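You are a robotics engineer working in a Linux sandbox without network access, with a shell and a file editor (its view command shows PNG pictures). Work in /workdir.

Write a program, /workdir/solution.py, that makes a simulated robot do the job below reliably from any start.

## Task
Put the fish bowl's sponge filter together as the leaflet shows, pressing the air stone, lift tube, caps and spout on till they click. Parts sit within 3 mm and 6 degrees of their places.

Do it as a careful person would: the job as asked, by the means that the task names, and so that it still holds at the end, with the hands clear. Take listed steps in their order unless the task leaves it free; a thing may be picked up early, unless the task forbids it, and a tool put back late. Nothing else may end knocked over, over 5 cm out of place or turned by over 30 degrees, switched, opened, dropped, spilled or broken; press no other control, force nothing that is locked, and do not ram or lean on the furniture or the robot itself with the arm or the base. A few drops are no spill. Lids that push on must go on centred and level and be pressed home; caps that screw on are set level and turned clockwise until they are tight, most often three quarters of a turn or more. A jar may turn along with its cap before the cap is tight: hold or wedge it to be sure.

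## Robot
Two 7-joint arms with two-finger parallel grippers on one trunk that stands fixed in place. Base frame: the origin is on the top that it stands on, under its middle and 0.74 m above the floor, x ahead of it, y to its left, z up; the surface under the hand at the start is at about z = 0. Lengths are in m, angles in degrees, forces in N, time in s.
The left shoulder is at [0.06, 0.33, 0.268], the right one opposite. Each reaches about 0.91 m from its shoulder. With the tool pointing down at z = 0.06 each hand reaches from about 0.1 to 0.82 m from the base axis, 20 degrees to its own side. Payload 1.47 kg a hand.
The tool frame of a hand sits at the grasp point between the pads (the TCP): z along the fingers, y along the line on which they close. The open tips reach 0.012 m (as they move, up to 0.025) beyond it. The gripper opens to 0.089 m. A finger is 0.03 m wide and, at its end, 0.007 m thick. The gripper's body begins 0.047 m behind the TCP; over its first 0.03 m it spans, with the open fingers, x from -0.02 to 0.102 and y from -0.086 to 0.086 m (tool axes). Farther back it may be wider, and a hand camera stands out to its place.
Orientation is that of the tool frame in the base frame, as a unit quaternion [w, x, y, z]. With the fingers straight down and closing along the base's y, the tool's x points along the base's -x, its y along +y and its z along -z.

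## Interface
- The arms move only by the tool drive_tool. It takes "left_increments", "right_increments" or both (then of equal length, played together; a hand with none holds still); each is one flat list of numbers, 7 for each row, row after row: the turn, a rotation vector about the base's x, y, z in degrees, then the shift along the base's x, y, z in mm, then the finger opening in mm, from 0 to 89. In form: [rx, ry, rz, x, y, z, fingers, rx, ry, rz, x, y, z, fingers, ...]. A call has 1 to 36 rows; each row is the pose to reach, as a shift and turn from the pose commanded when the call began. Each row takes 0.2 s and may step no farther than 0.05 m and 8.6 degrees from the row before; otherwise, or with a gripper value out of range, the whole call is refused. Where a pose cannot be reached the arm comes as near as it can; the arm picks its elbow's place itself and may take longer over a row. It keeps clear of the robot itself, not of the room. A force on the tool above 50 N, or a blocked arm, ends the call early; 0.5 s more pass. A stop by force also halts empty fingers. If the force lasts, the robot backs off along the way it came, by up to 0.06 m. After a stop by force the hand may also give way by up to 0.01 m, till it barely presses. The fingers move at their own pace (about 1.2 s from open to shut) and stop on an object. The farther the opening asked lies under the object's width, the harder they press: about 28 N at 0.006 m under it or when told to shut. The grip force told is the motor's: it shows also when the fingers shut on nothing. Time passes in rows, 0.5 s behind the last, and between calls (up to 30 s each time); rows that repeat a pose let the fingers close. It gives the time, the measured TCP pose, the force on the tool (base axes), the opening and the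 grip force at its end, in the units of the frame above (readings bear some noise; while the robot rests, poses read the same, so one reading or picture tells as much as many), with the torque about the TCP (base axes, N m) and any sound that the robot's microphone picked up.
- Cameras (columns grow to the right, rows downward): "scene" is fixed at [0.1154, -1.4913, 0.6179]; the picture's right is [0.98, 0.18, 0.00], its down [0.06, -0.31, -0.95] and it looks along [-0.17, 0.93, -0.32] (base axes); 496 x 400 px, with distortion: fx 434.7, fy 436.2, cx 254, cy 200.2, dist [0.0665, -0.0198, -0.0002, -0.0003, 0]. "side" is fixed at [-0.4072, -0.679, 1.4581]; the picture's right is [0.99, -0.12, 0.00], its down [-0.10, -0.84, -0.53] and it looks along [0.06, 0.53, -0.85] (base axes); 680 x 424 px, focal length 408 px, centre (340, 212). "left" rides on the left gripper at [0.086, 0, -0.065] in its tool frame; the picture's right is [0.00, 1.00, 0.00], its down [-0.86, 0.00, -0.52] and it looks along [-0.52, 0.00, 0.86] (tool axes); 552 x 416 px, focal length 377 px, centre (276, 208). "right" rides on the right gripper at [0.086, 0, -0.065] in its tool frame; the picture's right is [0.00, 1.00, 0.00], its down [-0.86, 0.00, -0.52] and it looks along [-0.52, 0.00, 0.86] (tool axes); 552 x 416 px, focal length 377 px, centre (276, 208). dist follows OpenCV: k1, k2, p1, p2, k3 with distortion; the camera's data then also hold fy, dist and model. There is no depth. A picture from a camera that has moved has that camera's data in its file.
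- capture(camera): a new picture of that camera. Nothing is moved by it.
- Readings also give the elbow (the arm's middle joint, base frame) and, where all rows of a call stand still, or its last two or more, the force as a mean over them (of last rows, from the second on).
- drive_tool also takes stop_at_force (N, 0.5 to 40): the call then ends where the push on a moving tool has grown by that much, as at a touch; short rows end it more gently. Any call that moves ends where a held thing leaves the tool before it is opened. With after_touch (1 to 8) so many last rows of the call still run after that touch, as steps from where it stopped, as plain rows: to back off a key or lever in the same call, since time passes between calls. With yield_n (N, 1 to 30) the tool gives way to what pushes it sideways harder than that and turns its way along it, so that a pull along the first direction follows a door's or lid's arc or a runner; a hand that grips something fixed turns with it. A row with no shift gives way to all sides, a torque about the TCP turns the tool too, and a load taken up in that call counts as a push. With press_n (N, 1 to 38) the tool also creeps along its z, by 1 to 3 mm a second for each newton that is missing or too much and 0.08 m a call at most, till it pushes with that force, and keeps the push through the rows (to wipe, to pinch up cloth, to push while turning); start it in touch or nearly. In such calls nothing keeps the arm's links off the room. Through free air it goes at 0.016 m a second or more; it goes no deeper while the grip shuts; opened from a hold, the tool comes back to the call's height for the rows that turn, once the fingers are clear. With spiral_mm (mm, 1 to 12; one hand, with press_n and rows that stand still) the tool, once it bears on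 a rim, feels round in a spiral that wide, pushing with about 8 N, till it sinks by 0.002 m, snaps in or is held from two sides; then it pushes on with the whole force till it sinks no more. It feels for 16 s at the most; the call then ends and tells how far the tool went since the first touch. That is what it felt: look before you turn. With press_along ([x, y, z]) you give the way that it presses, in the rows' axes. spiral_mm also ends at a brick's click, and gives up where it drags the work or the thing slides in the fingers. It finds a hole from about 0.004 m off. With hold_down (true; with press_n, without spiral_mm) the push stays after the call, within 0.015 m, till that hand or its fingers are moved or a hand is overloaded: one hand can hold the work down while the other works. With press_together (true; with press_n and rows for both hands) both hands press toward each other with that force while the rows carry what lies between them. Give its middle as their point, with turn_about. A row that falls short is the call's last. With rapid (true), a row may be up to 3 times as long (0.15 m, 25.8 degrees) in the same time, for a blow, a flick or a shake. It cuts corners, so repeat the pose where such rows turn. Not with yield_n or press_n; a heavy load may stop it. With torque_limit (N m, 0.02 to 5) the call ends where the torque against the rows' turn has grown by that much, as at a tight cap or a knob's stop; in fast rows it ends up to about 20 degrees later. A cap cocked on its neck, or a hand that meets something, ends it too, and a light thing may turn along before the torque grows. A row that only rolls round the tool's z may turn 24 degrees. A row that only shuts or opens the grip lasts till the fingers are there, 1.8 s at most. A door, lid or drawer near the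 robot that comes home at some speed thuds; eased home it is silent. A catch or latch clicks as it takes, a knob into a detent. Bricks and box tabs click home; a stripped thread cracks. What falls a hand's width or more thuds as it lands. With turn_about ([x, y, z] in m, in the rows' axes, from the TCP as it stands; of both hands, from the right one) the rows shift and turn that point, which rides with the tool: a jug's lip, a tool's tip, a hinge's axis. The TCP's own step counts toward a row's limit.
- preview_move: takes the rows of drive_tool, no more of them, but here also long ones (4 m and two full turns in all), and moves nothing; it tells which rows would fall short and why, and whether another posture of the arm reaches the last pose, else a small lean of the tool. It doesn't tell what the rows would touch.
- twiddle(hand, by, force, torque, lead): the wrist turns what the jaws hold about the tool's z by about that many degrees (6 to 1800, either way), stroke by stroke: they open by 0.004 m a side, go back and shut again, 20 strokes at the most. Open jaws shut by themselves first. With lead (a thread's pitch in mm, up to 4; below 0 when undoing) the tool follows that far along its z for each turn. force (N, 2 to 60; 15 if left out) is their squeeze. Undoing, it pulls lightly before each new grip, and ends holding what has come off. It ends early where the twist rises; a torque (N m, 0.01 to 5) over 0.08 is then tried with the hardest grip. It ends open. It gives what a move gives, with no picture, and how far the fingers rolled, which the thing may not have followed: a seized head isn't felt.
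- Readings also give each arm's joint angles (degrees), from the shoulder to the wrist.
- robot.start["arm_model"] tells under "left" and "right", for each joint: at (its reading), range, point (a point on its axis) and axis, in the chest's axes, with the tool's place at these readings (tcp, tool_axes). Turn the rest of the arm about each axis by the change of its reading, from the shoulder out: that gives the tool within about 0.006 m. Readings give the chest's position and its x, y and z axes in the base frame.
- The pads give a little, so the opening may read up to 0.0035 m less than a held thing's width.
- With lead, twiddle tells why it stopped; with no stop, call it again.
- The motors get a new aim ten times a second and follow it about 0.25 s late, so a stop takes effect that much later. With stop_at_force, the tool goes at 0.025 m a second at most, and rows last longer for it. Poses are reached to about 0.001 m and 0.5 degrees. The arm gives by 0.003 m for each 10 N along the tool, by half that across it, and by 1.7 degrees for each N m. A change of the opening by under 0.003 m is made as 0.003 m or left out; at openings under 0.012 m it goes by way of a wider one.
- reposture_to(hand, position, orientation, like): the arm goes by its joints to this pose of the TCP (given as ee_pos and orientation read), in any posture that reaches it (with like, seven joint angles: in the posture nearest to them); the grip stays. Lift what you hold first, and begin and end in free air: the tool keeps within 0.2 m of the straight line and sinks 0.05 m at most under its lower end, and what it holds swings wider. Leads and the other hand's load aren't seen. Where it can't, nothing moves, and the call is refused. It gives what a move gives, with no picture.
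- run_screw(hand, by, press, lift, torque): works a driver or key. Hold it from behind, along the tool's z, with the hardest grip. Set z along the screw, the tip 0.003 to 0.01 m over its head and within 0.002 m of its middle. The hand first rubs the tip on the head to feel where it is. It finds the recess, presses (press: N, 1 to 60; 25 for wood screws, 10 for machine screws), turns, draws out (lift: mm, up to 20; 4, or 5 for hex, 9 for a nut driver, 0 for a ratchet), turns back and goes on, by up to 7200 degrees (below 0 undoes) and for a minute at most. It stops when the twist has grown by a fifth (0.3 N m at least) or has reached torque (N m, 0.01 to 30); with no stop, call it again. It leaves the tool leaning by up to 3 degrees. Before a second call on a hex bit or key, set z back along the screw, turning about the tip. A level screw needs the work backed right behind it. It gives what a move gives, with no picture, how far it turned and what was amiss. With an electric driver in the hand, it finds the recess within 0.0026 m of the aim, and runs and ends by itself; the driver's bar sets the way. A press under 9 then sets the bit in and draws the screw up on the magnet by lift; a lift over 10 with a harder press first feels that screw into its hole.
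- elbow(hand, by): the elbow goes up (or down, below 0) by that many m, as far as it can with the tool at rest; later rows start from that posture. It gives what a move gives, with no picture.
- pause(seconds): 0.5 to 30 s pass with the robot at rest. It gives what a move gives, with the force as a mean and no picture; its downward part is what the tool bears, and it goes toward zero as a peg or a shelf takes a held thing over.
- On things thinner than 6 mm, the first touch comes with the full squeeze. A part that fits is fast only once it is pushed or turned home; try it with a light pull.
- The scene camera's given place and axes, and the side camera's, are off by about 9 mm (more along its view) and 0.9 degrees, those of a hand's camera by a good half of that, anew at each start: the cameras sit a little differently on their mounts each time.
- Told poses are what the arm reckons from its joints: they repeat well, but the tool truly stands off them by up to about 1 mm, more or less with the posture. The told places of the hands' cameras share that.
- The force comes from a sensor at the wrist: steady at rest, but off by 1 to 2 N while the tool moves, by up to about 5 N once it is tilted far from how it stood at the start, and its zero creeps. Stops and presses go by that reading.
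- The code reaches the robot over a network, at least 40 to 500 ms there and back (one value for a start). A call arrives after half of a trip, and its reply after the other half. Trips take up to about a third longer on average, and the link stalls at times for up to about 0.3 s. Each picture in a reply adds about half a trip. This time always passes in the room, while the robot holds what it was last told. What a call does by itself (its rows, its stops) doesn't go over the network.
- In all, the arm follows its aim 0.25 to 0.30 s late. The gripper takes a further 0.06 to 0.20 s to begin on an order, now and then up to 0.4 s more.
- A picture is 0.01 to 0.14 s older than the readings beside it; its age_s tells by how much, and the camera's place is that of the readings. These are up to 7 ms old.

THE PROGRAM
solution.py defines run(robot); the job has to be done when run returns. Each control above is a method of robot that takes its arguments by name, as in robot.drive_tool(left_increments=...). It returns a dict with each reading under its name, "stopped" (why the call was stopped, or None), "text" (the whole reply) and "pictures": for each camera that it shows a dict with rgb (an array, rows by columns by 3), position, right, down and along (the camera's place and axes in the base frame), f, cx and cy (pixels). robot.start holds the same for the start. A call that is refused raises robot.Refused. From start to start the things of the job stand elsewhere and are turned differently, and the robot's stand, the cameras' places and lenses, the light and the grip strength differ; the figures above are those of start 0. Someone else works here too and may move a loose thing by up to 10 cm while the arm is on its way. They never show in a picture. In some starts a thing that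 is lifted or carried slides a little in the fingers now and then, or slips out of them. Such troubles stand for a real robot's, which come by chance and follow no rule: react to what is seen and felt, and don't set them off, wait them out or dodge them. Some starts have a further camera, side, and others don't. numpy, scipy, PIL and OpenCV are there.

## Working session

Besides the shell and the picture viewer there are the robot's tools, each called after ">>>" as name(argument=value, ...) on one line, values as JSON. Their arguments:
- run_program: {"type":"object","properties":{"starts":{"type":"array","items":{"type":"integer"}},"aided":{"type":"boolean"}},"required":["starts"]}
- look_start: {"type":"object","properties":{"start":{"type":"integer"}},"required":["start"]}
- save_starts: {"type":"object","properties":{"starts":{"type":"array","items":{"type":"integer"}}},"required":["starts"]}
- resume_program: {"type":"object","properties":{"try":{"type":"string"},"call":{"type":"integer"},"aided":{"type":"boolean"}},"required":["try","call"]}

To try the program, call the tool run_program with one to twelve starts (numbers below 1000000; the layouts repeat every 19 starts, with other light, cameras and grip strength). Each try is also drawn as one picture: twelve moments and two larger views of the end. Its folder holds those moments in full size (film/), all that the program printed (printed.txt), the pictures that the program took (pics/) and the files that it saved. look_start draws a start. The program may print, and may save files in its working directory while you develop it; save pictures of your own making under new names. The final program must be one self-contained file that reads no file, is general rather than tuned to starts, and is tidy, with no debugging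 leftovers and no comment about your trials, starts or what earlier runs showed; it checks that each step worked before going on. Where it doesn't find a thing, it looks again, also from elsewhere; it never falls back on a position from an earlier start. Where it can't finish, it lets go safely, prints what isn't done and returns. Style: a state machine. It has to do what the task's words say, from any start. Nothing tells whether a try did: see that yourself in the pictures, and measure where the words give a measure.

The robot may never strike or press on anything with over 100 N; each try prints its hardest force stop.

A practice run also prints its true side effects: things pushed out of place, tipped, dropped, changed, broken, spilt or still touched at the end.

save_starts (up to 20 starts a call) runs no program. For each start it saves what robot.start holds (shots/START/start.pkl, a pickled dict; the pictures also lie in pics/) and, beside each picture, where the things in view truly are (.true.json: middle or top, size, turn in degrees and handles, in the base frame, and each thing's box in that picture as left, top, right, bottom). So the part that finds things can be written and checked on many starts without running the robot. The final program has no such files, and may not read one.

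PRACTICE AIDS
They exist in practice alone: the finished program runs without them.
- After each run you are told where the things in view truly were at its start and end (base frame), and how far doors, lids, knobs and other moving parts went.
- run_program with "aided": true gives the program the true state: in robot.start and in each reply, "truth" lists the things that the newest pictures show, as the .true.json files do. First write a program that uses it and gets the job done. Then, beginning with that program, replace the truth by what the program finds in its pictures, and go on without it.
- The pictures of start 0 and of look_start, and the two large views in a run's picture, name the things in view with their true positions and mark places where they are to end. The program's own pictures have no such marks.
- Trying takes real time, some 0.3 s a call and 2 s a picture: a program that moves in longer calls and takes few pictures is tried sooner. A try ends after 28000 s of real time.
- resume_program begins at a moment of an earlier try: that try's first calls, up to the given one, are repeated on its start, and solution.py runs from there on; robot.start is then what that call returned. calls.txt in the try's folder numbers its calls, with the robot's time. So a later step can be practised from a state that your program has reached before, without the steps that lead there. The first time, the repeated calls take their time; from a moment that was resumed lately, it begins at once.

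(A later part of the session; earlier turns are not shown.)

>>> run_program(starts=[161,162,163,164,165,166,167,168,169,170,171,172], aided=false)

```text
start 161: the program ran to its end; ended at 1131 s after 636 calls; force stops 0; side effects: none; picture: runs/049_start161/film.png
truly, at the start (base frame, m): strainer tube middle [0.365, 0.18, 0.055], turned -90.0 degrees; coarse filter sponge middle [0.257, 0.301, 0.025], turned 149.0 degrees; fine filter sponge middle [0.409, -0.254, 0.016], turned 178.0 degrees; strainer tube middle [0.305, 0.18, 0.055], turned -90.0 degrees; coarse filter sponge middle [0.219, 0.091, 0.025], turned -124.0 degrees; fine filter sponge middle [0.297, -0.201, 0.021], turned 157.0 degrees; lift tube middle [0.365, -0.03, 0.058], turned -90.0 degrees; filter spout middle [0.18, -0.02, 0.014], turned -17.0 degrees; strainer cap middle [0.246, 0.03, 0.016], turned -7.0 degrees; strainer cap middle [0.182, -0.1, 0.007], turned 18.0 degrees; candle cup middle [0.39, 0.395, 0.026], turned -90.0 degrees; candle cup middle [0.31, 0.395, 0.026], turned -90.0 degrees; filter leaflet middle [0.544, 0.063, 0.133], turned -93.0 degrees; filter foot middle [0.336, 0.075, 0.028], turned -90.0 degrees; beige work board middle [0.31, 0.075, 0.014], turned -90.0 degrees; drip dish middle [0.4, 0.47, 0.016], turned -90.0 degrees
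truly, at the end (base frame, m): strainer tube middle [0.33, 0.041, 0.061], turned 152.0 degrees; coarse filter sponge middle [0.33, 0.042, 0.051], turned 120.0 degrees; fine filter sponge middle [0.33, 0.042, 0.082], turned 74.0 degrees; strainer tube middle [0.33, 0.108, 0.061], turned -178.0 degrees; coarse filter sponge middle [0.331, 0.108, 0.051], turned -177.0 degrees; fine filter sponge middle [0.331, 0.108, 0.082], turned 19.0 degrees; lift tube middle [0.33, 0.075, 0.082], turned 91.0 degrees; filter spout middle [0.322, 0.075, 0.137], turned -91.0 degrees; strainer cap middle [0.33, 0.108, 0.105], turned 32.0 degrees; strainer cap middle [0.33, 0.041, 0.105], turned 121.0 degrees; pink candle middle [0.22, 0.638, 0.059], turned -90.0 degrees; crystal ball middle [0.23, 0.88, 0.028], turned -90.0 degrees; green candle middle [0.22, 0.593, 0.059], turned -90.0 degrees; crystal ball middle [0.31, 0.88, 0.028], turned -90.0 degrees; cream candle middle [0.22, 0.548, 0.059], turned -90.0 degrees; candle block middle [0.22, 0.593, 0.022], turned -90.0 degrees
air stone fitted
lift tube fitted
strainer tube fitted
strainer tube fitted
coarse sponge fitted
coarse sponge fitted
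fine sponge fitted
fine sponge fitted
cap fitted
cap fitted
align: the left arm was stopped on its way
recover: the spout is no longer between the fingers
spout fitted
the filter is put together

start 162: the program ran to its end; ended at 987 s after 580 calls; force stops 0; side effects: none; picture: runs/049_start162/film.png
truly, at the start (base frame, m): strainer tube middle [0.365, 0.13, 0.055], turned -90.0 degrees; coarse filter sponge middle [0.188, -0.007, 0.021], turned 26.0 degrees; fine filter sponge middle [0.347, -0.249, 0.021], turned -127.0 degrees; strainer tube middle [0.305, 0.13, 0.055], turned -90.0 degrees; coarse filter sponge middle [0.213, 0.225, 0.025], turned -123.0 degrees; fine filter sponge middle [0.189, -0.195, 0.022], turned -45.0 degrees; air stone middle [0.403, 0.245, 0.014], turned 2.0 degrees; lift tube middle [0.365, -0.08, 0.058], turned -90.0 degrees; filter spout middle [0.303, -0.141, 0.023], turned -13.0 degrees; strainer cap middle [0.336, 0.276, 0.016], turned -4.0 degrees; strainer cap middle [0.228, -0.086, 0.016], turned 162.0 degrees; candle cup middle [0.39, 0.345, 0.026], turned -90.0 degrees; candle cup middle [0.31, 0.345, 0.026], turned -90.0 degrees; filter leaflet middle [0.547, 0.018, 0.133], turned -87.0 degrees; drip dish middle [0.4, 0.42, 0.016], turned -90.0 degrees; drip dish middle [0.315, 0.42, 0.016], turned -90.0 degrees
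truly, at the end (base frame, m): strainer tube middle [0.329, -0.01, 0.061], turned -13.0 degrees; coarse filter sponge middle [0.329, 0.058, 0.051], turned -103.0 degrees; fine filter sponge middle [0.329, -0.01, 0.082], turned 75.0 degrees; strainer tube middle [0.33, 0.059, 0.061], turned 45.0 degrees; coarse filter sponge middle [0.329, -0.011, 0.051], turned -135.0 degrees; fine filter sponge middle [0.33, 0.059, 0.082], turned 7.0 degrees; lift tube middle [0.33, 0.024, 0.082], turned 84.0 degrees; filter spout middle [0.321, 0.024, 0.137], turned -90.0 degrees; strainer cap middle [0.329, -0.01, 0.105], turned -1.0 degrees; strainer cap middle [0.33, 0.059, 0.105], turned 59.0 degrees; crystal ball middle [0.23, 0.83, 0.028], turned -90.0 degrees; crystal ball middle [0.31, 0.83, 0.028], turned -90.0 degrees; pink candle middle [0.22, 0.588, 0.059], turned -90.0 degrees; green candle middle [0.22, 0.543, 0.059], turned -90.0 degrees; crystal ball middle [0.39, 0.83, 0.028], turned -90.0 degrees; dark green work board middle [0.31, 0.625, 0.005], turned -90.0 degrees
air stone fitted
lift tube fitted
strainer tube fitted
strainer tube fitted
pick: the coarse sponge is no longer under the hand
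coarse sponge fitted
coarse sponge fitted
fine sponge fitted
align: the left arm was stopped on its way
recover: the fine sponge is no longer between the fingers
fine sponge fitted
cap fitted
cap fitted
spout fitted
the filter is put together

start 163: the program ran to its end; ended at 881 s after 530 calls; force stops 0; side effects: none; picture: runs/049_start163/film.png
truly, at the start (base frame, m): strainer tube middle [0.365, 0.13, 0.055], turned -90.0 degrees; coarse filter sponge middle [0.342, 0.249, 0.025], turned 89.0 degrees; fine filter sponge middle [0.405, -0.216, 0.025], turned 159.0 degrees; strainer tube middle [0.305, 0.13, 0.055], turned -90.0 degrees; coarse filter sponge middle [0.203, 0.204, 0.025], turned -7.0 degrees; fine filter sponge middle [0.238, -0.146, 0.025], turned 51.0 degrees; air stone middle [0.36, 0.191, 0.014], turned -22.0 degrees; lift tube middle [0.365, -0.08, 0.058], turned -90.0 degrees; filter spout middle [0.227, -0.249, 0.014], turned -143.0 degrees; strainer cap middle [0.307, -0.166, 0.016], turned 46.0 degrees; strainer cap middle [0.291, 0.251, 0.016], turned 1.0 degrees; candle cup middle [0.39, 0.345, 0.026], turned -90.0 degrees; candle cup middle [0.31, 0.345, 0.026], turned -90.0 degrees; filter leaflet middle [0.539, 0.052, 0.133], turned -90.0 degrees; filter foot middle [0.336, 0.025, 0.028], turned -90.0 degrees; candle cup middle [0.23, 0.345, 0.026], turned -90.0 degrees
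truly, at the end (base frame, m): strainer tube middle [0.33, -0.008, 0.061], turned -12.0 degrees; coarse filter sponge middle [0.331, 0.06, 0.051], turned 163.0 degrees; fine filter sponge middle [0.331, -0.008, 0.082], turned 55.0 degrees; strainer tube middle [0.331, 0.06, 0.061], turned 44.0 degrees; coarse filter sponge middle [0.331, -0.008, 0.051], turned -17.0 degrees; fine filter sponge middle [0.331, 0.06, 0.082], turned -57.0 degrees; lift tube middle [0.33, 0.026, 0.082], turned 90.0 degrees; filter spout middle [0.322, 0.026, 0.137], turned -90.0 degrees; strainer cap middle [0.33, -0.008, 0.105], turned -59.0 degrees; strainer cap middle [0.331, 0.06, 0.105], turned -119.0 degrees; crystal ball middle [0.23, 0.83, 0.028], turned -90.0 degrees; pink candle middle [0.22, 0.588, 0.059], turned -90.0 degrees; crystal ball middle [0.31, 0.83, 0.028], turned -90.0 degrees; green candle middle [0.22, 0.543, 0.059], turned -90.0 degrees; crystal ball middle [0.39, 0.83, 0.028], turned -90.0 degrees; dark green work board middle [0.31, 0.625, 0.005], turned -90.0 degrees
air stone fitted
lift tube fitted
strainer tube fitted
strainer tube fitted
pick: the coarse sponge is no longer under the hand
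coarse sponge fitted
coarse sponge fitted
fine sponge fitted
fine sponge fitted
cap fitted
cap fitted
spout fitted
the filter is put together

start 164: the program ran to its end; ended at 891 s after 507 calls; force stops 0; side effects: none; picture: runs/049_start164/film.png
truly, at the start (base frame, m): strainer tube middle [0.415, 0.08, 0.055], turned -90.0 degrees; coarse filter sponge middle [0.278, 0.129, 0.025], turned -93.0 degrees; fine filter sponge middle [0.511, -0.288, 0.016], turned 47.0 degrees; strainer tube middle [0.355, 0.08, 0.055], turned -90.0 degrees; coarse filter sponge middle [0.308, 0.197, 0.025], turned -109.0 degrees; fine filter sponge middle [0.293, -0.217, 0.025], turned -151.0 degrees; lift tube middle [0.415, -0.13, 0.058], turned -90.0 degrees; filter spout middle [0.229, -0.106, 0.014], turned -40.0 degrees; strainer cap middle [0.423, 0.241, 0.013], turned 104.0 degrees; strainer cap middle [0.243, 0.2, 0.012], turned -120.0 degrees; filter foot middle [0.386, -0.025, 0.028], turned -90.0 degrees; filter leaflet middle [0.59, -0.011, 0.133], turned -88.0 degrees; beige work board middle [0.36, -0.025, 0.014], turned -90.0 degrees; candle cup middle [0.36, 0.295, 0.026], turned -90.0 degrees; candle cup middle [0.28, 0.295, 0.026], turned -90.0 degrees; candle cup middle [0.44, 0.295, 0.026], turned -90.0 degrees
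truly, at the end (base frame, m): strainer tube middle [0.38, -0.058, 0.061], turned 1.0 degrees; coarse filter sponge middle [0.381, 0.01, 0.051], turned -168.0 degrees; fine filter sponge middle [0.38, -0.058, 0.082], turned -120.0 degrees; strainer tube middle [0.38, 0.01, 0.061], turned 172.0 degrees; coarse filter sponge middle [0.38, -0.058, 0.051], turned -139.0 degrees; fine filter sponge middle [0.381, 0.01, 0.082], turned 102.0 degrees; lift tube middle [0.38, -0.024, 0.082], turned 15.0 degrees; filter spout middle [0.372, -0.024, 0.137], turned -90.0 degrees; strainer cap middle [0.38, -0.058, 0.105], turned 75.0 degrees; strainer cap middle [0.38, 0.01, 0.105], turned -3.0 degrees; crystal ball middle [0.28, 0.78, 0.028], turned -90.0 degrees; crystal ball middle [0.36, 0.78, 0.028], turned -90.0 degrees; spool spacer middle [0.27, 0.6, 0.016], turned -90.0 degrees; pink candle middle [0.27, 0.538, 0.059], turned -90.0 degrees; green candle middle [0.27, 0.493, 0.059], turned -90.0 degrees; crystal ball middle [0.44, 0.78, 0.028], turned -90.0 degrees
air stone fitted
lift tube fitted
strainer tube fitted
strainer tube fitted
coarse sponge fitted
coarse sponge fitted
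fine sponge fitted
fine sponge fitted
cap fitted
cap fitted
pick: the spout is no longer under the hand
spout fitted
the filter is put together

start 165: the program ran to its end; ended at 977 s after 533 calls; force stops 0; side effects: none; picture: runs/049_start165/film.png
truly, at the start (base frame, m): strainer tube middle [0.365, 0.23, 0.055], turned -90.0 degrees; coarse filter sponge middle [0.343, 0.366, 0.025], turned 167.0 degrees; fine filter sponge middle [0.373, -0.19, 0.016], turned 17.0 degrees; strainer tube middle [0.305, 0.23, 0.055], turned -90.0 degrees; coarse filter sponge middle [0.27, 0.304, 0.025], turned -22.0 degrees; fine filter sponge middle [0.279, -0.143, 0.022], turned 105.0 degrees; air stone middle [0.188, -0.12, 0.005], turned 178.0 degrees; lift tube middle [0.365, 0.02, 0.058], turned -90.0 degrees; filter spout middle [0.226, 0.04, 0.023], turned 10.0 degrees; strainer cap middle [0.243, 0.11, 0.016], turned 163.0 degrees; strainer cap middle [0.215, 0.212, 0.016], turned -46.0 degrees; filter leaflet middle [0.536, 0.106, 0.133], turned -89.0 degrees; candle cup middle [0.39, 0.445, 0.026], turned -90.0 degrees; candle cup middle [0.31, 0.445, 0.026], turned -90.0 degrees; filter foot middle [0.336, 0.125, 0.028], turned -90.0 degrees; beige work board middle [0.31, 0.125, 0.014], turned -90.0 degrees
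truly, at the end (base frame, m): strainer tube middle [0.329, 0.093, 0.061], turned 27.0 degrees; coarse filter sponge middle [0.329, 0.093, 0.051], turned -135.0 degrees; fine filter sponge middle [0.329, 0.093, 0.082], turned -92.0 degrees; strainer tube middle [0.33, 0.161, 0.061], turned -177.0 degrees; coarse filter sponge middle [0.33, 0.161, 0.051], turned 95.0 degrees; fine filter sponge middle [0.33, 0.16, 0.082], turned -54.0 degrees; lift tube middle [0.329, 0.127, 0.082], turned -91.0 degrees; filter spout middle [0.321, 0.127, 0.137], turned -91.0 degrees; strainer cap middle [0.33, 0.161, 0.105], turned 88.0 degrees; strainer cap middle [0.329, 0.093, 0.105], turned -32.0 degrees; pink candle middle [0.22, 0.688, 0.059], turned -90.0 degrees; green candle middle [0.22, 0.643, 0.059], turned -90.0 degrees; cream candle middle [0.22, 0.598, 0.059], turned -90.0 degrees; crystal ball middle [0.23, 0.93, 0.028], turned -90.0 degrees; candle block middle [0.22, 0.643, 0.022], turned -90.0 degrees; dark green work board middle [0.31, 0.725, 0.005], turned -90.0 degrees
air stone fitted
lift tube fitted
strainer tube fitted
strainer tube fitted
coarse sponge fitted
coarse sponge fitted
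fine sponge fitted
fine sponge fitted
cap fitted
cap fitted
spout fitted
the filter is put together

start 166: the program ran to its end; ended at 947 s after 551 calls; force stops 0; side effects: none; picture: runs/049_start166/film.png
truly, at the start (base frame, m): strainer tube middle [0.415, 0.03, 0.055], turned -90.0 degrees; coarse filter sponge middle [0.44, 0.166, 0.025], turned -153.0 degrees; fine filter sponge middle [0.444, -0.293, 0.025], turned 149.0 degrees; strainer tube middle [0.355, 0.03, 0.055], turned -90.0 degrees; coarse filter sponge middle [0.332, 0.179, 0.025], turned -119.0 degrees; fine filter sponge middle [0.273, -0.276, 0.025], turned -144.0 degrees; air stone middle [0.313, -0.194, 0.014], turned -152.0 degrees; lift tube middle [0.415, -0.18, 0.058], turned -90.0 degrees; filter spout middle [0.224, -0.073, 0.011], turned -102.0 degrees; strainer cap middle [0.269, 0.05, 0.016], turned 37.0 degrees; strainer cap middle [0.455, 0.069, 0.016], turned 103.0 degrees; filter leaflet middle [0.599, -0.14, 0.133], turned -90.0 degrees; candle cup middle [0.44, 0.245, 0.026], turned -90.0 degrees; filter foot middle [0.386, -0.075, 0.028], turned -90.0 degrees; candle cup middle [0.36, 0.245, 0.026], turned -90.0 degrees; beige work board middle [0.36, -0.075, 0.014], turned -90.0 degrees
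truly, at the end (base frame, m): strainer tube middle [0.38, -0.109, 0.061], turned -14.0 degrees; coarse filter sponge middle [0.381, -0.041, 0.051], turned -120.0 degrees; fine filter sponge middle [0.38, -0.109, 0.082], turned -17.0 degrees; strainer tube middle [0.38, -0.041, 0.061], turned 178.0 degrees; coarse filter sponge middle [0.38, -0.109, 0.051], turned -103.0 degrees; fine filter sponge middle [0.381, -0.041, 0.082], turned 53.0 degrees; lift tube middle [0.38, -0.075, 0.082], turned 89.0 degrees; filter spout middle [0.372, -0.075, 0.137], turned -89.0 degrees; strainer cap middle [0.38, -0.109, 0.105], turned -88.0 degrees; strainer cap middle [0.38, -0.041, 0.105], turned 147.0 degrees; crystal ball middle [0.28, 0.73, 0.028], turned -90.0 degrees; crystal ball middle [0.36, 0.73, 0.028], turned -90.0 degrees; pink candle middle [0.27, 0.488, 0.059], turned -90.0 degrees; crystal ball middle [0.44, 0.73, 0.028], turned -90.0 degrees
air stone fitted
lift tube fitted
strainer tube fitted
strainer tube fitted
coarse sponge fitted
coarse sponge fitted
fine sponge fitted
fine sponge fitted
cap fitted
cap fitted
spout fitted
the filter is put together

start 167: the program ran to its end; ended at 1120 s after 629 calls; force stops 0; side effects: none; picture: runs/049_start167/film.png
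truly, at the start (base frame, m): strainer tube middle [0.315, 0.03, 0.055], turned -90.0 degrees; coarse filter sponge middle [0.162, 0.152, 0.025], turned 174.0 degrees; fine filter sponge middle [0.354, -0.311, 0.025], turned 148.0 degrees; strainer tube middle [0.255, 0.03, 0.055], turned -90.0 degrees; coarse filter sponge middle [0.142, -0.159, 0.022], turned 2.0 degrees; fine filter sponge middle [0.222, -0.184, 0.025], turned 41.0 degrees; air stone middle [0.348, 0.141, 0.014], turned -9.0 degrees; lift tube middle [0.315, -0.18, 0.058], turned -90.0 degrees; filter spout middle [0.127, -0.033, 0.015], turned -86.0 degrees; strainer cap middle [0.2, 0.072, 0.016], turned 82.0 degrees; strainer cap middle [0.175, 0.013, 0.016], turned -25.0 degrees; filter leaflet middle [0.495, -0.075, 0.133], turned -90.0 degrees; candle cup middle [0.34, 0.245, 0.026], turned -90.0 degrees; filter foot middle [0.286, -0.075, 0.028], turned -90.0 degrees; candle cup middle [0.26, 0.245, 0.026], turned -90.0 degrees; beige work board middle [0.26, -0.075, 0.014], turned -90.0 degrees
truly, at the end (base frame, m): strainer tube middle [0.28, -0.108, 0.061], turned 0.0 degrees; coarse filter sponge middle [0.279, -0.041, 0.051], turned -139.0 degrees; fine filter sponge middle [0.28, -0.108, 0.082], turned -104.0 degrees; strainer tube middle [0.279, -0.04, 0.061], turned 169.0 degrees; coarse filter sponge middle [0.28, -0.108, 0.051], turned 56.0 degrees; fine filter sponge middle [0.279, -0.041, 0.082], turned -149.0 degrees; lift tube middle [0.28, -0.074, 0.082], turned 104.0 degrees; filter spout middle [0.271, -0.074, 0.137], turned -90.0 degrees; strainer cap middle [0.279, -0.04, 0.105], turned 175.0 degrees; strainer cap middle [0.28, -0.108, 0.105], turned 31.0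 degrees; crystal ball middle [0.18, 0.73, 0.028], turned -90.0 degrees; crystal ball middle [0.26, 0.73, 0.028], turned -90.0 degrees; crystal ball middle [0.34, 0.73, 0.028], turned -90.0 degrees; pink candle middle [0.17, 0.488, 0.059], turned -90.0 degrees; candle holder base middle [0.3, 0.525, 0.105], turned -90.0 degrees; dark green work board middle [0.26, 0.525, 0.005], turned -90.0 degrees
air stone fitted
lift tube fitted
strainer tube fitted
strainer tube fitted
pick: the coarse sponge is no longer under the hand
coarse sponge fitted
coarse sponge fitted
fine sponge fitted
fine sponge fitted
cap fitted
inspect: the cap is not where it was seen
cap fitted
spout fitted
the filter is put together

start 168: the program ran to its end; ended at 1202 s after 583 calls; force stops 0; side effects: none; picture: runs/049_start168/film.png
truly, at the start (base frame, m): strainer tube middle [0.315, 0.18, 0.055], turned -90.0 degrees; coarse filter sponge middle [0.165, 0.069, 0.025], turned 95.0 degrees; fine filter sponge middle [0.336, -0.156, 0.025], turned -147.0 degrees; strainer tube middle [0.255, 0.18, 0.055], turned -90.0 degrees; coarse filter sponge middle [0.197, 0.253, 0.025], turned 148.0 degrees; fine filter sponge middle [0.187, -0.144, 0.025], turned -169.0 degrees; lift tube middle [0.315, -0.03, 0.058], turned -90.0 degrees; filter spout middle [0.221, -0.079, 0.023], turned 66.0 degrees; strainer cap middle [0.131, 0.134, 0.007], turned 55.0 degrees; strainer cap middle [0.285, 0.341, 0.013], turned 75.0 degrees; filter leaflet middle [0.49, 0.015, 0.133], turned -91.0 degrees; candle holder leaflet middle [0.504, 0.675, 0.133], turned -90.0 degrees; drip dish middle [0.35, 0.47, 0.016], turned -90.0 degrees; candle cup middle [0.34, 0.395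, 0.026], turned -90.0 degrees; drip dish middle [0.265, 0.47, 0.016], turned -90.0 degrees; filter foot middle [0.286, 0.075, 0.028], turned -90.0 degrees
truly, at the end (base frame, m): strainer tube middle [0.281, 0.041, 0.061], turned 164.0 degrees; coarse filter sponge middle [0.28, 0.11, 0.051], turned 153.0 degrees; fine filter sponge middle [0.281, 0.041, 0.082], turned 86.0 degrees; strainer tube middle [0.28, 0.109, 0.061], turned 175.0 degrees; coarse filter sponge middle [0.281, 0.042, 0.051], turned 110.0 degrees; fine filter sponge middle [0.28, 0.11, 0.082], turned 166.0 degrees; lift tube middle [0.28, 0.075, 0.082], turned -149.0 degrees; filter spout middle [0.272, 0.075, 0.137], turned -89.0 degrees; strainer cap middle [0.28, 0.109, 0.105], turned -57.0 degrees; strainer cap middle [0.281, 0.041, 0.105], turned -179.0 degrees; pink candle middle [0.17, 0.638, 0.059], turned -90.0 degrees; crystal ball middle [0.18, 0.88, 0.028], turned -90.0 degrees; crystal ball middle [0.26, 0.88, 0.028], turned -90.0 degrees; green candle middle [0.17, 0.593, 0.059], turned -90.0 degrees; candle holder base middle [0.3, 0.675, 0.105], turned -90.0 degrees; dark green work board middle [0.26, 0.675, 0.005], turned -90.0 degrees
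air stone fitted
lift tube fitted
strainer tube fitted
strainer tube fitted
coarse sponge fitted
coarse sponge fitted
fine sponge fitted
fine sponge fitted
cap fitted
cap fitted
spout fitted
the filter is put together

start 169: the program ran to its end; ended at 775 s after 491 calls; force stops 0; side effects: none; picture: runs/049_start169/film.png
truly, at the start (base frame, m): strainer tube middle [0.415, 0.23, 0.055], turned -90.0 degrees; coarse filter sponge middle [0.229, 0.282, 0.02], turned -28.0 degrees; fine filter sponge middle [0.416, -0.117, 0.025], turned 28.0 degrees; strainer tube middle [0.355, 0.23, 0.055], turned -90.0 degrees; coarse filter sponge middle [0.292, 0.159, 0.025], turned 32.0 degrees; fine filter sponge middle [0.275, 0.081, 0.025], turned 134.0 degrees; air stone middle [0.337, -0.027, 0.014], turned -119.0 degrees; lift tube middle [0.415, 0.02, 0.058], turned -90.0 degrees; filter spout middle [0.269, 0.002, 0.023], turned 28.0 degrees; strainer cap middle [0.31, 0.26, 0.016], turned -80.0 degrees; strainer cap middle [0.446, 0.289, 0.016], turned -178.0 degrees; filter leaflet middle [0.597, 0.137, 0.133], turned -93.0 degrees; filter foot middle [0.386, 0.125, 0.028], turned -90.0 degrees; beige work board middle [0.36, 0.125, 0.014], turned -90.0 degrees; candle cup middle [0.36, 0.445, 0.026], turned -90.0 degrees; candle cup middle [0.44, 0.445, 0.026], turned -90.0 degrees
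truly, at the end (base frame, m): strainer tube middle [0.381, 0.092, 0.061], turned -165.0 degrees; coarse filter sponge middle [0.381, 0.092, 0.051], turned -89.0 degrees; fine filter sponge middle [0.381, 0.092, 0.082], turned -167.0 degrees; strainer tube middle [0.381, 0.16, 0.061], turned -174.0 degrees; coarse filter sponge middle [0.381, 0.16, 0.051], turned -87.0 degrees; fine filter sponge middle [0.381, 0.16, 0.082], turned 44.0 degrees; lift tube middle [0.381, 0.126, 0.082], turned 75.0 degrees; filter spout middle [0.372, 0.126, 0.137], turned -90.0 degrees; strainer cap middle [0.381, 0.16, 0.105], turned 3.0 degrees; strainer cap middle [0.381, 0.092, 0.105], turned -131.0 degrees; pink candle middle [0.27, 0.688, 0.059], turned -90.0 degrees; green candle middle [0.27, 0.643, 0.059], turned -90.0 degrees; crystal ball middle [0.28, 0.93, 0.028], turned -90.0 degrees; candle block middle [0.27, 0.643, 0.022], turned -90.0 degrees; dark green work board middle [0.36, 0.725, 0.005], turned -90.0 degrees; crystal ball middle [0.36, 0.93, 0.028], turned -90.0 degrees
air stone fitted
lift tube fitted
strainer tube fitted
strainer tube fitted
coarse sponge fitted
coarse sponge fitted
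fine sponge fitted
fine sponge fitted
cap fitted
cap fitted
spout fitted
the filter is put together

start 170: the program ran to its end; ended at 1082 s after 600 calls; force stops 0; side effects: none; picture: runs/049_start170/film.png
truly, at the start (base frame, m): strainer tube middle [0.415, 0.08, 0.055], turned -90.0 degrees; coarse filter sponge middle [0.271, 0.086, 0.025], turned -128.0 degrees; fine filter sponge middle [0.4, -0.187, 0.025], turned -15.0 degrees; strainer tube middle [0.355, 0.08, 0.055], turned -90.0 degrees; coarse filter sponge middle [0.354, 0.231, 0.025], turned -24.0 degrees; fine filter sponge middle [0.269, -0.213, 0.025], turned -116.0 degrees; air stone middle [0.306, -0.068, 0.014], turned -109.0 degrees; lift tube middle [0.415, -0.13, 0.058], turned -90.0 degrees; filter spout middle [0.281, -0.109, 0.023], turned 61.0 degrees; strainer cap middle [0.443, 0.248, 0.016], turned 88.0 degrees; strainer cap middle [0.459, 0.076, 0.016], turned -6.0 degrees; filter leaflet middle [0.601, -0.046, 0.133], turned -89.0 degrees; filter foot middle [0.386, -0.025, 0.028], turned -90.0 degrees; candle cup middle [0.36, 0.295, 0.026], turned -90.0 degrees; candle cup middle [0.28, 0.295, 0.026], turned -90.0 degrees; beige work board middle [0.36, -0.025, 0.014], turned -90.0 degrees
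truly, at the end (base frame, m): strainer tube middle [0.38, -0.059, 0.061], turned -12.0 degrees; coarse filter sponge middle [0.38, 0.01, 0.051], turned 55.0 degrees; fine filter sponge middle [0.38, 0.01, 0.082], turned -89.0 degrees; strainer tube middle [0.38, 0.01, 0.061], turned 171.0 degrees; coarse filter sponge middle [0.381, -0.058, 0.051], turned -117.0 degrees; fine filter sponge middle [0.381, -0.058, 0.082], turned 63.0 degrees; lift tube middle [0.38, -0.025, 0.082], turned 90.0 degrees; filter spout middle [0.372, -0.025, 0.137], turned -90.0 degrees; strainer cap middle [0.38, -0.059, 0.105], turned 34.0 degrees; strainer cap middle [0.38, 0.01, 0.105], turned -119.0 degrees; crystal ball middle [0.28, 0.78, 0.028], turned -90.0 degrees
air stone fitted
lift tube fitted
strainer tube fitted
strainer tube fitted
coarse sponge fitted
align: the left arm was stopped on its way
recover: the coarse sponge is no longer between the fingers
coarse sponge fitted
fine sponge fitted
fine sponge fitted
pick: the cap is no longer under the hand
cap fitted
cap fitted
spout fitted
the filter is put together

start 171: the program ran to its end; ended at 1212 s after 611 calls; force stops 0; side effects: none; picture: runs/049_start171/film.png
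truly, at the start (base frame, m): strainer tube middle [0.365, 0.13, 0.055], turned -90.0 degrees; coarse filter sponge middle [0.265, 0.26, 0.025], turned -8.0 degrees; fine filter sponge middle [0.435, -0.252, 0.016], turned -29.0 degrees; strainer tube middle [0.305, 0.13, 0.055], turned -90.0 degrees; coarse filter sponge middle [0.19, 0.21, 0.022], turned -113.0 degrees; fine filter sponge middle [0.182, 0.002, 0.02], turned 103.0 degrees; air stone middle [0.258, -0.104, 0.014], turned 6.0 degrees; lift tube middle [0.365, -0.08, 0.058], turned -90.0 degrees; filter spout middle [0.169, -0.091, 0.011], turned -115.0 degrees; strainer cap middle [0.328, 0.297, 0.016], turned 123.0 degrees; strainer cap middle [0.248, -0.149, 0.016], turned -167.0 degrees; filter leaflet middle [0.549, 0.078, 0.133], turned -88.0 degrees; filter foot middle [0.336, 0.025, 0.028], turned -90.0 degrees; beige work board middle [0.31, 0.025, 0.014], turned -90.0 degrees; candle cup middle [0.39, 0.345, 0.026], turned -90.0 degrees; candle cup middle [0.31, 0.345, 0.026], turned -90.0 degrees
truly, at the end (base frame, m): strainer tube middle [0.33, -0.008, 0.061], turned 1.0 degrees; coarse filter sponge middle [0.33, -0.007, 0.051], turned 31.0 degrees; fine filter sponge middle [0.33, -0.008, 0.082], turned -67.0 degrees; strainer tube middle [0.33, 0.06, 0.061], turned 180.0 degrees; coarse filter sponge middle [0.33, 0.061, 0.051], turned 1.0 degrees; fine filter sponge middle [0.33, 0.061, 0.082], turned 166.0 degrees; lift tube middle [0.33, 0.026, 0.082], turned 91.0 degrees; filter spout middle [0.322, 0.026, 0.137], turned -88.0 degrees; strainer cap middle [0.33, -0.008, 0.105], turned 121.0 degrees; strainer cap middle [0.33, 0.06, 0.105], turned 89.0 degrees; crystal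 ball middle [0.23, 0.83, 0.028], turned -90.0 degrees; crystal ball middle [0.31, 0.83, 0.028], turned -90.0 degrees; pink candle middle [0.22, 0.588, 0.059], turned -90.0 degrees; green candle middle [0.22, 0.543, 0.059], turned -90.0 degrees; crystal ball middle [0.39, 0.83, 0.028], turned -90.0 degrees; dark green work board middle [0.31, 0.625, 0.005], turned -90.0 degrees
air stone fitted
lift tube fitted
strainer tube fitted
strainer tube fitted
coarse sponge fitted
coarse sponge fitted
fine sponge fitted
fine sponge fitted
cap fitted
cap fitted
spout fitted
the filter is put together

start 172: the program ran to its end; ended at 808 s after 495 calls; force stops 0; side effects: none; picture: runs/049_start172/film.png
truly, at the start (base frame, m): strainer tube middle [0.415, 0.08, 0.055], turned -90.0 degrees; coarse filter sponge middle [0.342, 0.195, 0.025], turned 54.0 degrees; fine filter sponge middle [0.447, -0.189, 0.025], turned -9.0 degrees; strainer tube middle [0.355, 0.08, 0.055], turned -90.0 degrees; coarse filter sponge middle [0.264, 0.207, 0.025], turned -128.0 degrees; fine filter sponge middle [0.239, -0.265, 0.021], turned 76.0 degrees; lift tube middle [0.415, -0.13, 0.058], turned -90.0 degrees; filter spout middle [0.278, 0.1, 0.023], turned 58.0 degrees; strainer cap middle [0.267, -0.049, 0.016], turned -71.0 degrees; strainer cap middle [0.311, 0.047, 0.016], turned 78.0 degrees; filter leaflet middle [0.598, 0.008, 0.133], turned -89.0 degrees; filter foot middle [0.386, -0.025, 0.028], turned -90.0 degrees; beige work board middle [0.36, -0.025, 0.014], turned -90.0 degrees; candle cup middle [0.36, 0.295, 0.026], turned -90.0 degrees; candle cup middle [0.28, 0.295, 0.026], turned -90.0 degrees; candle cup middle [0.44,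 0.295, 0.026], turned -90.0 degrees
truly, at the end (base frame, m): strainer tube middle [0.381, -0.059, 0.061], turned -11.0 degrees; coarse filter sponge middle [0.38, 0.009, 0.051], turned 102.0 degrees; fine filter sponge middle [0.38, 0.009, 0.082], turned 174.0 degrees; strainer tube middle [0.38, 0.009, 0.061], turned 166.0 degrees; coarse filter sponge middle [0.381, -0.059, 0.051], turned -35.0 degrees; fine filter sponge middle [0.381, -0.059, 0.082], turned -60.0 degrees; lift tube middle [0.38, -0.025, 0.082], turned 90.0 degrees; filter spout middle [0.372, -0.025, 0.137], turned -89.0 degrees; strainer cap middle [0.381, -0.059, 0.105], turned -57.0 degrees; strainer cap middle [0.38, 0.009, 0.105], turned -30.0 degrees; crystal ball middle [0.28, 0.78, 0.028], turned -90.0 degrees; crystal ball middle [0.36, 0.78, 0.028], turned -90.0 degrees; crystal ball middle [0.44, 0.78, 0.028], turned -90.0 degrees
air stone fitted
lift tube fitted
strainer tube fitted
strainer tube fitted
coarse sponge fitted
coarse sponge fitted
fine sponge fitted
fine sponge fitted
cap fitted
cap fitted
spout fitted
the filter is put together
```

```bash
cd /workdir && OMP_NUM_THREADS=1 python3 dev/end.py 049; cmp solution.py /tmp/final_049.py && echo same
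```

```text
same
```

View /tmp/end.png

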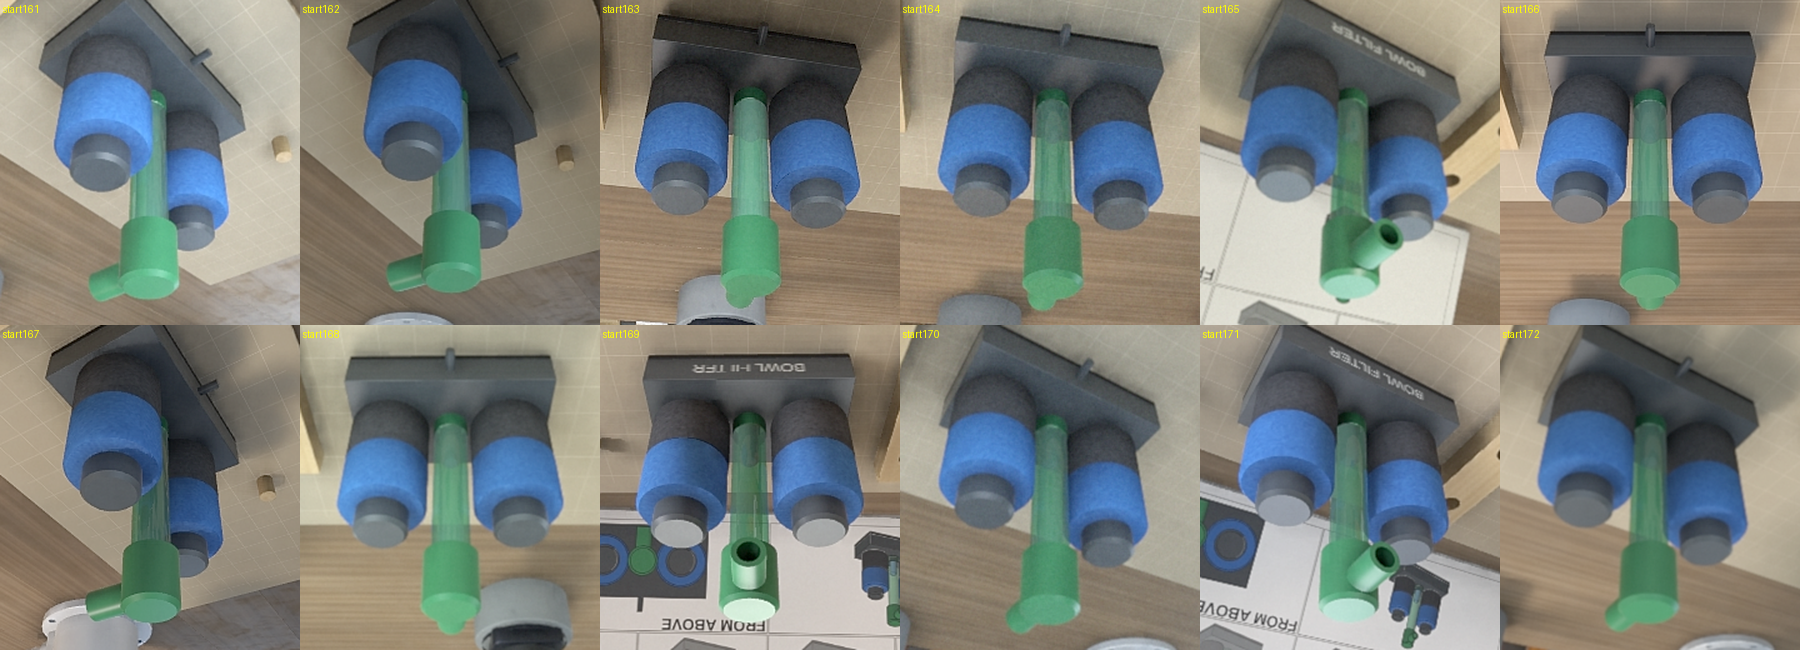

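```bash
cd /workdir && for s in 161 162 170; do echo == $s; ls runs/049_start$s | tr '\n' ' '; echo; grep -n -i -E "left the|leaves|slip|thud|stopped" runs/049_start$s/calls.txt | cut -c1-260 | grep -v -i "touch" | head -8; done; head -c 600 runs/049_start161/calls.txt
```

```text
== 161
calls.txt film film.png pics printed.txt solution.py 
== 162
calls.txt film film.png pics printed.txt solution.py 
== 170
calls.txt film film.png pics printed.txt solution.py 
1 0.2 s preview_move
2 5.1 s drive_tool
3 8.8 s drive_tool
4 9.1 s preview_move
5 14.0 s drive_tool
6 16.1 s drive_tool
7 16.3 s capture
8 16.6 s preview_move
9 19.1 s drive_tool
10 19.4 s capture
11 19.7 s preview_move
12 22.0 s drive_tool
13 22.2 s capture
14 24.4 s preview_move
15 27.2 s drive_tool
16 27.4 s capture
17 27.8 s preview_move
18 31.1 s drive_tool
19 31.3 s capture
20 31.7 s preview_move
21 35.2 s drive_tool
22 35.4 s capture
23 35.9 s preview_move
24 38.6 s drive_tool
25 43.4 s reposture_to
26 43.6 s preview_move
27 45.9 s drive_tool
28 46.1 s capture
29 47.0 s preview_move
30 
```

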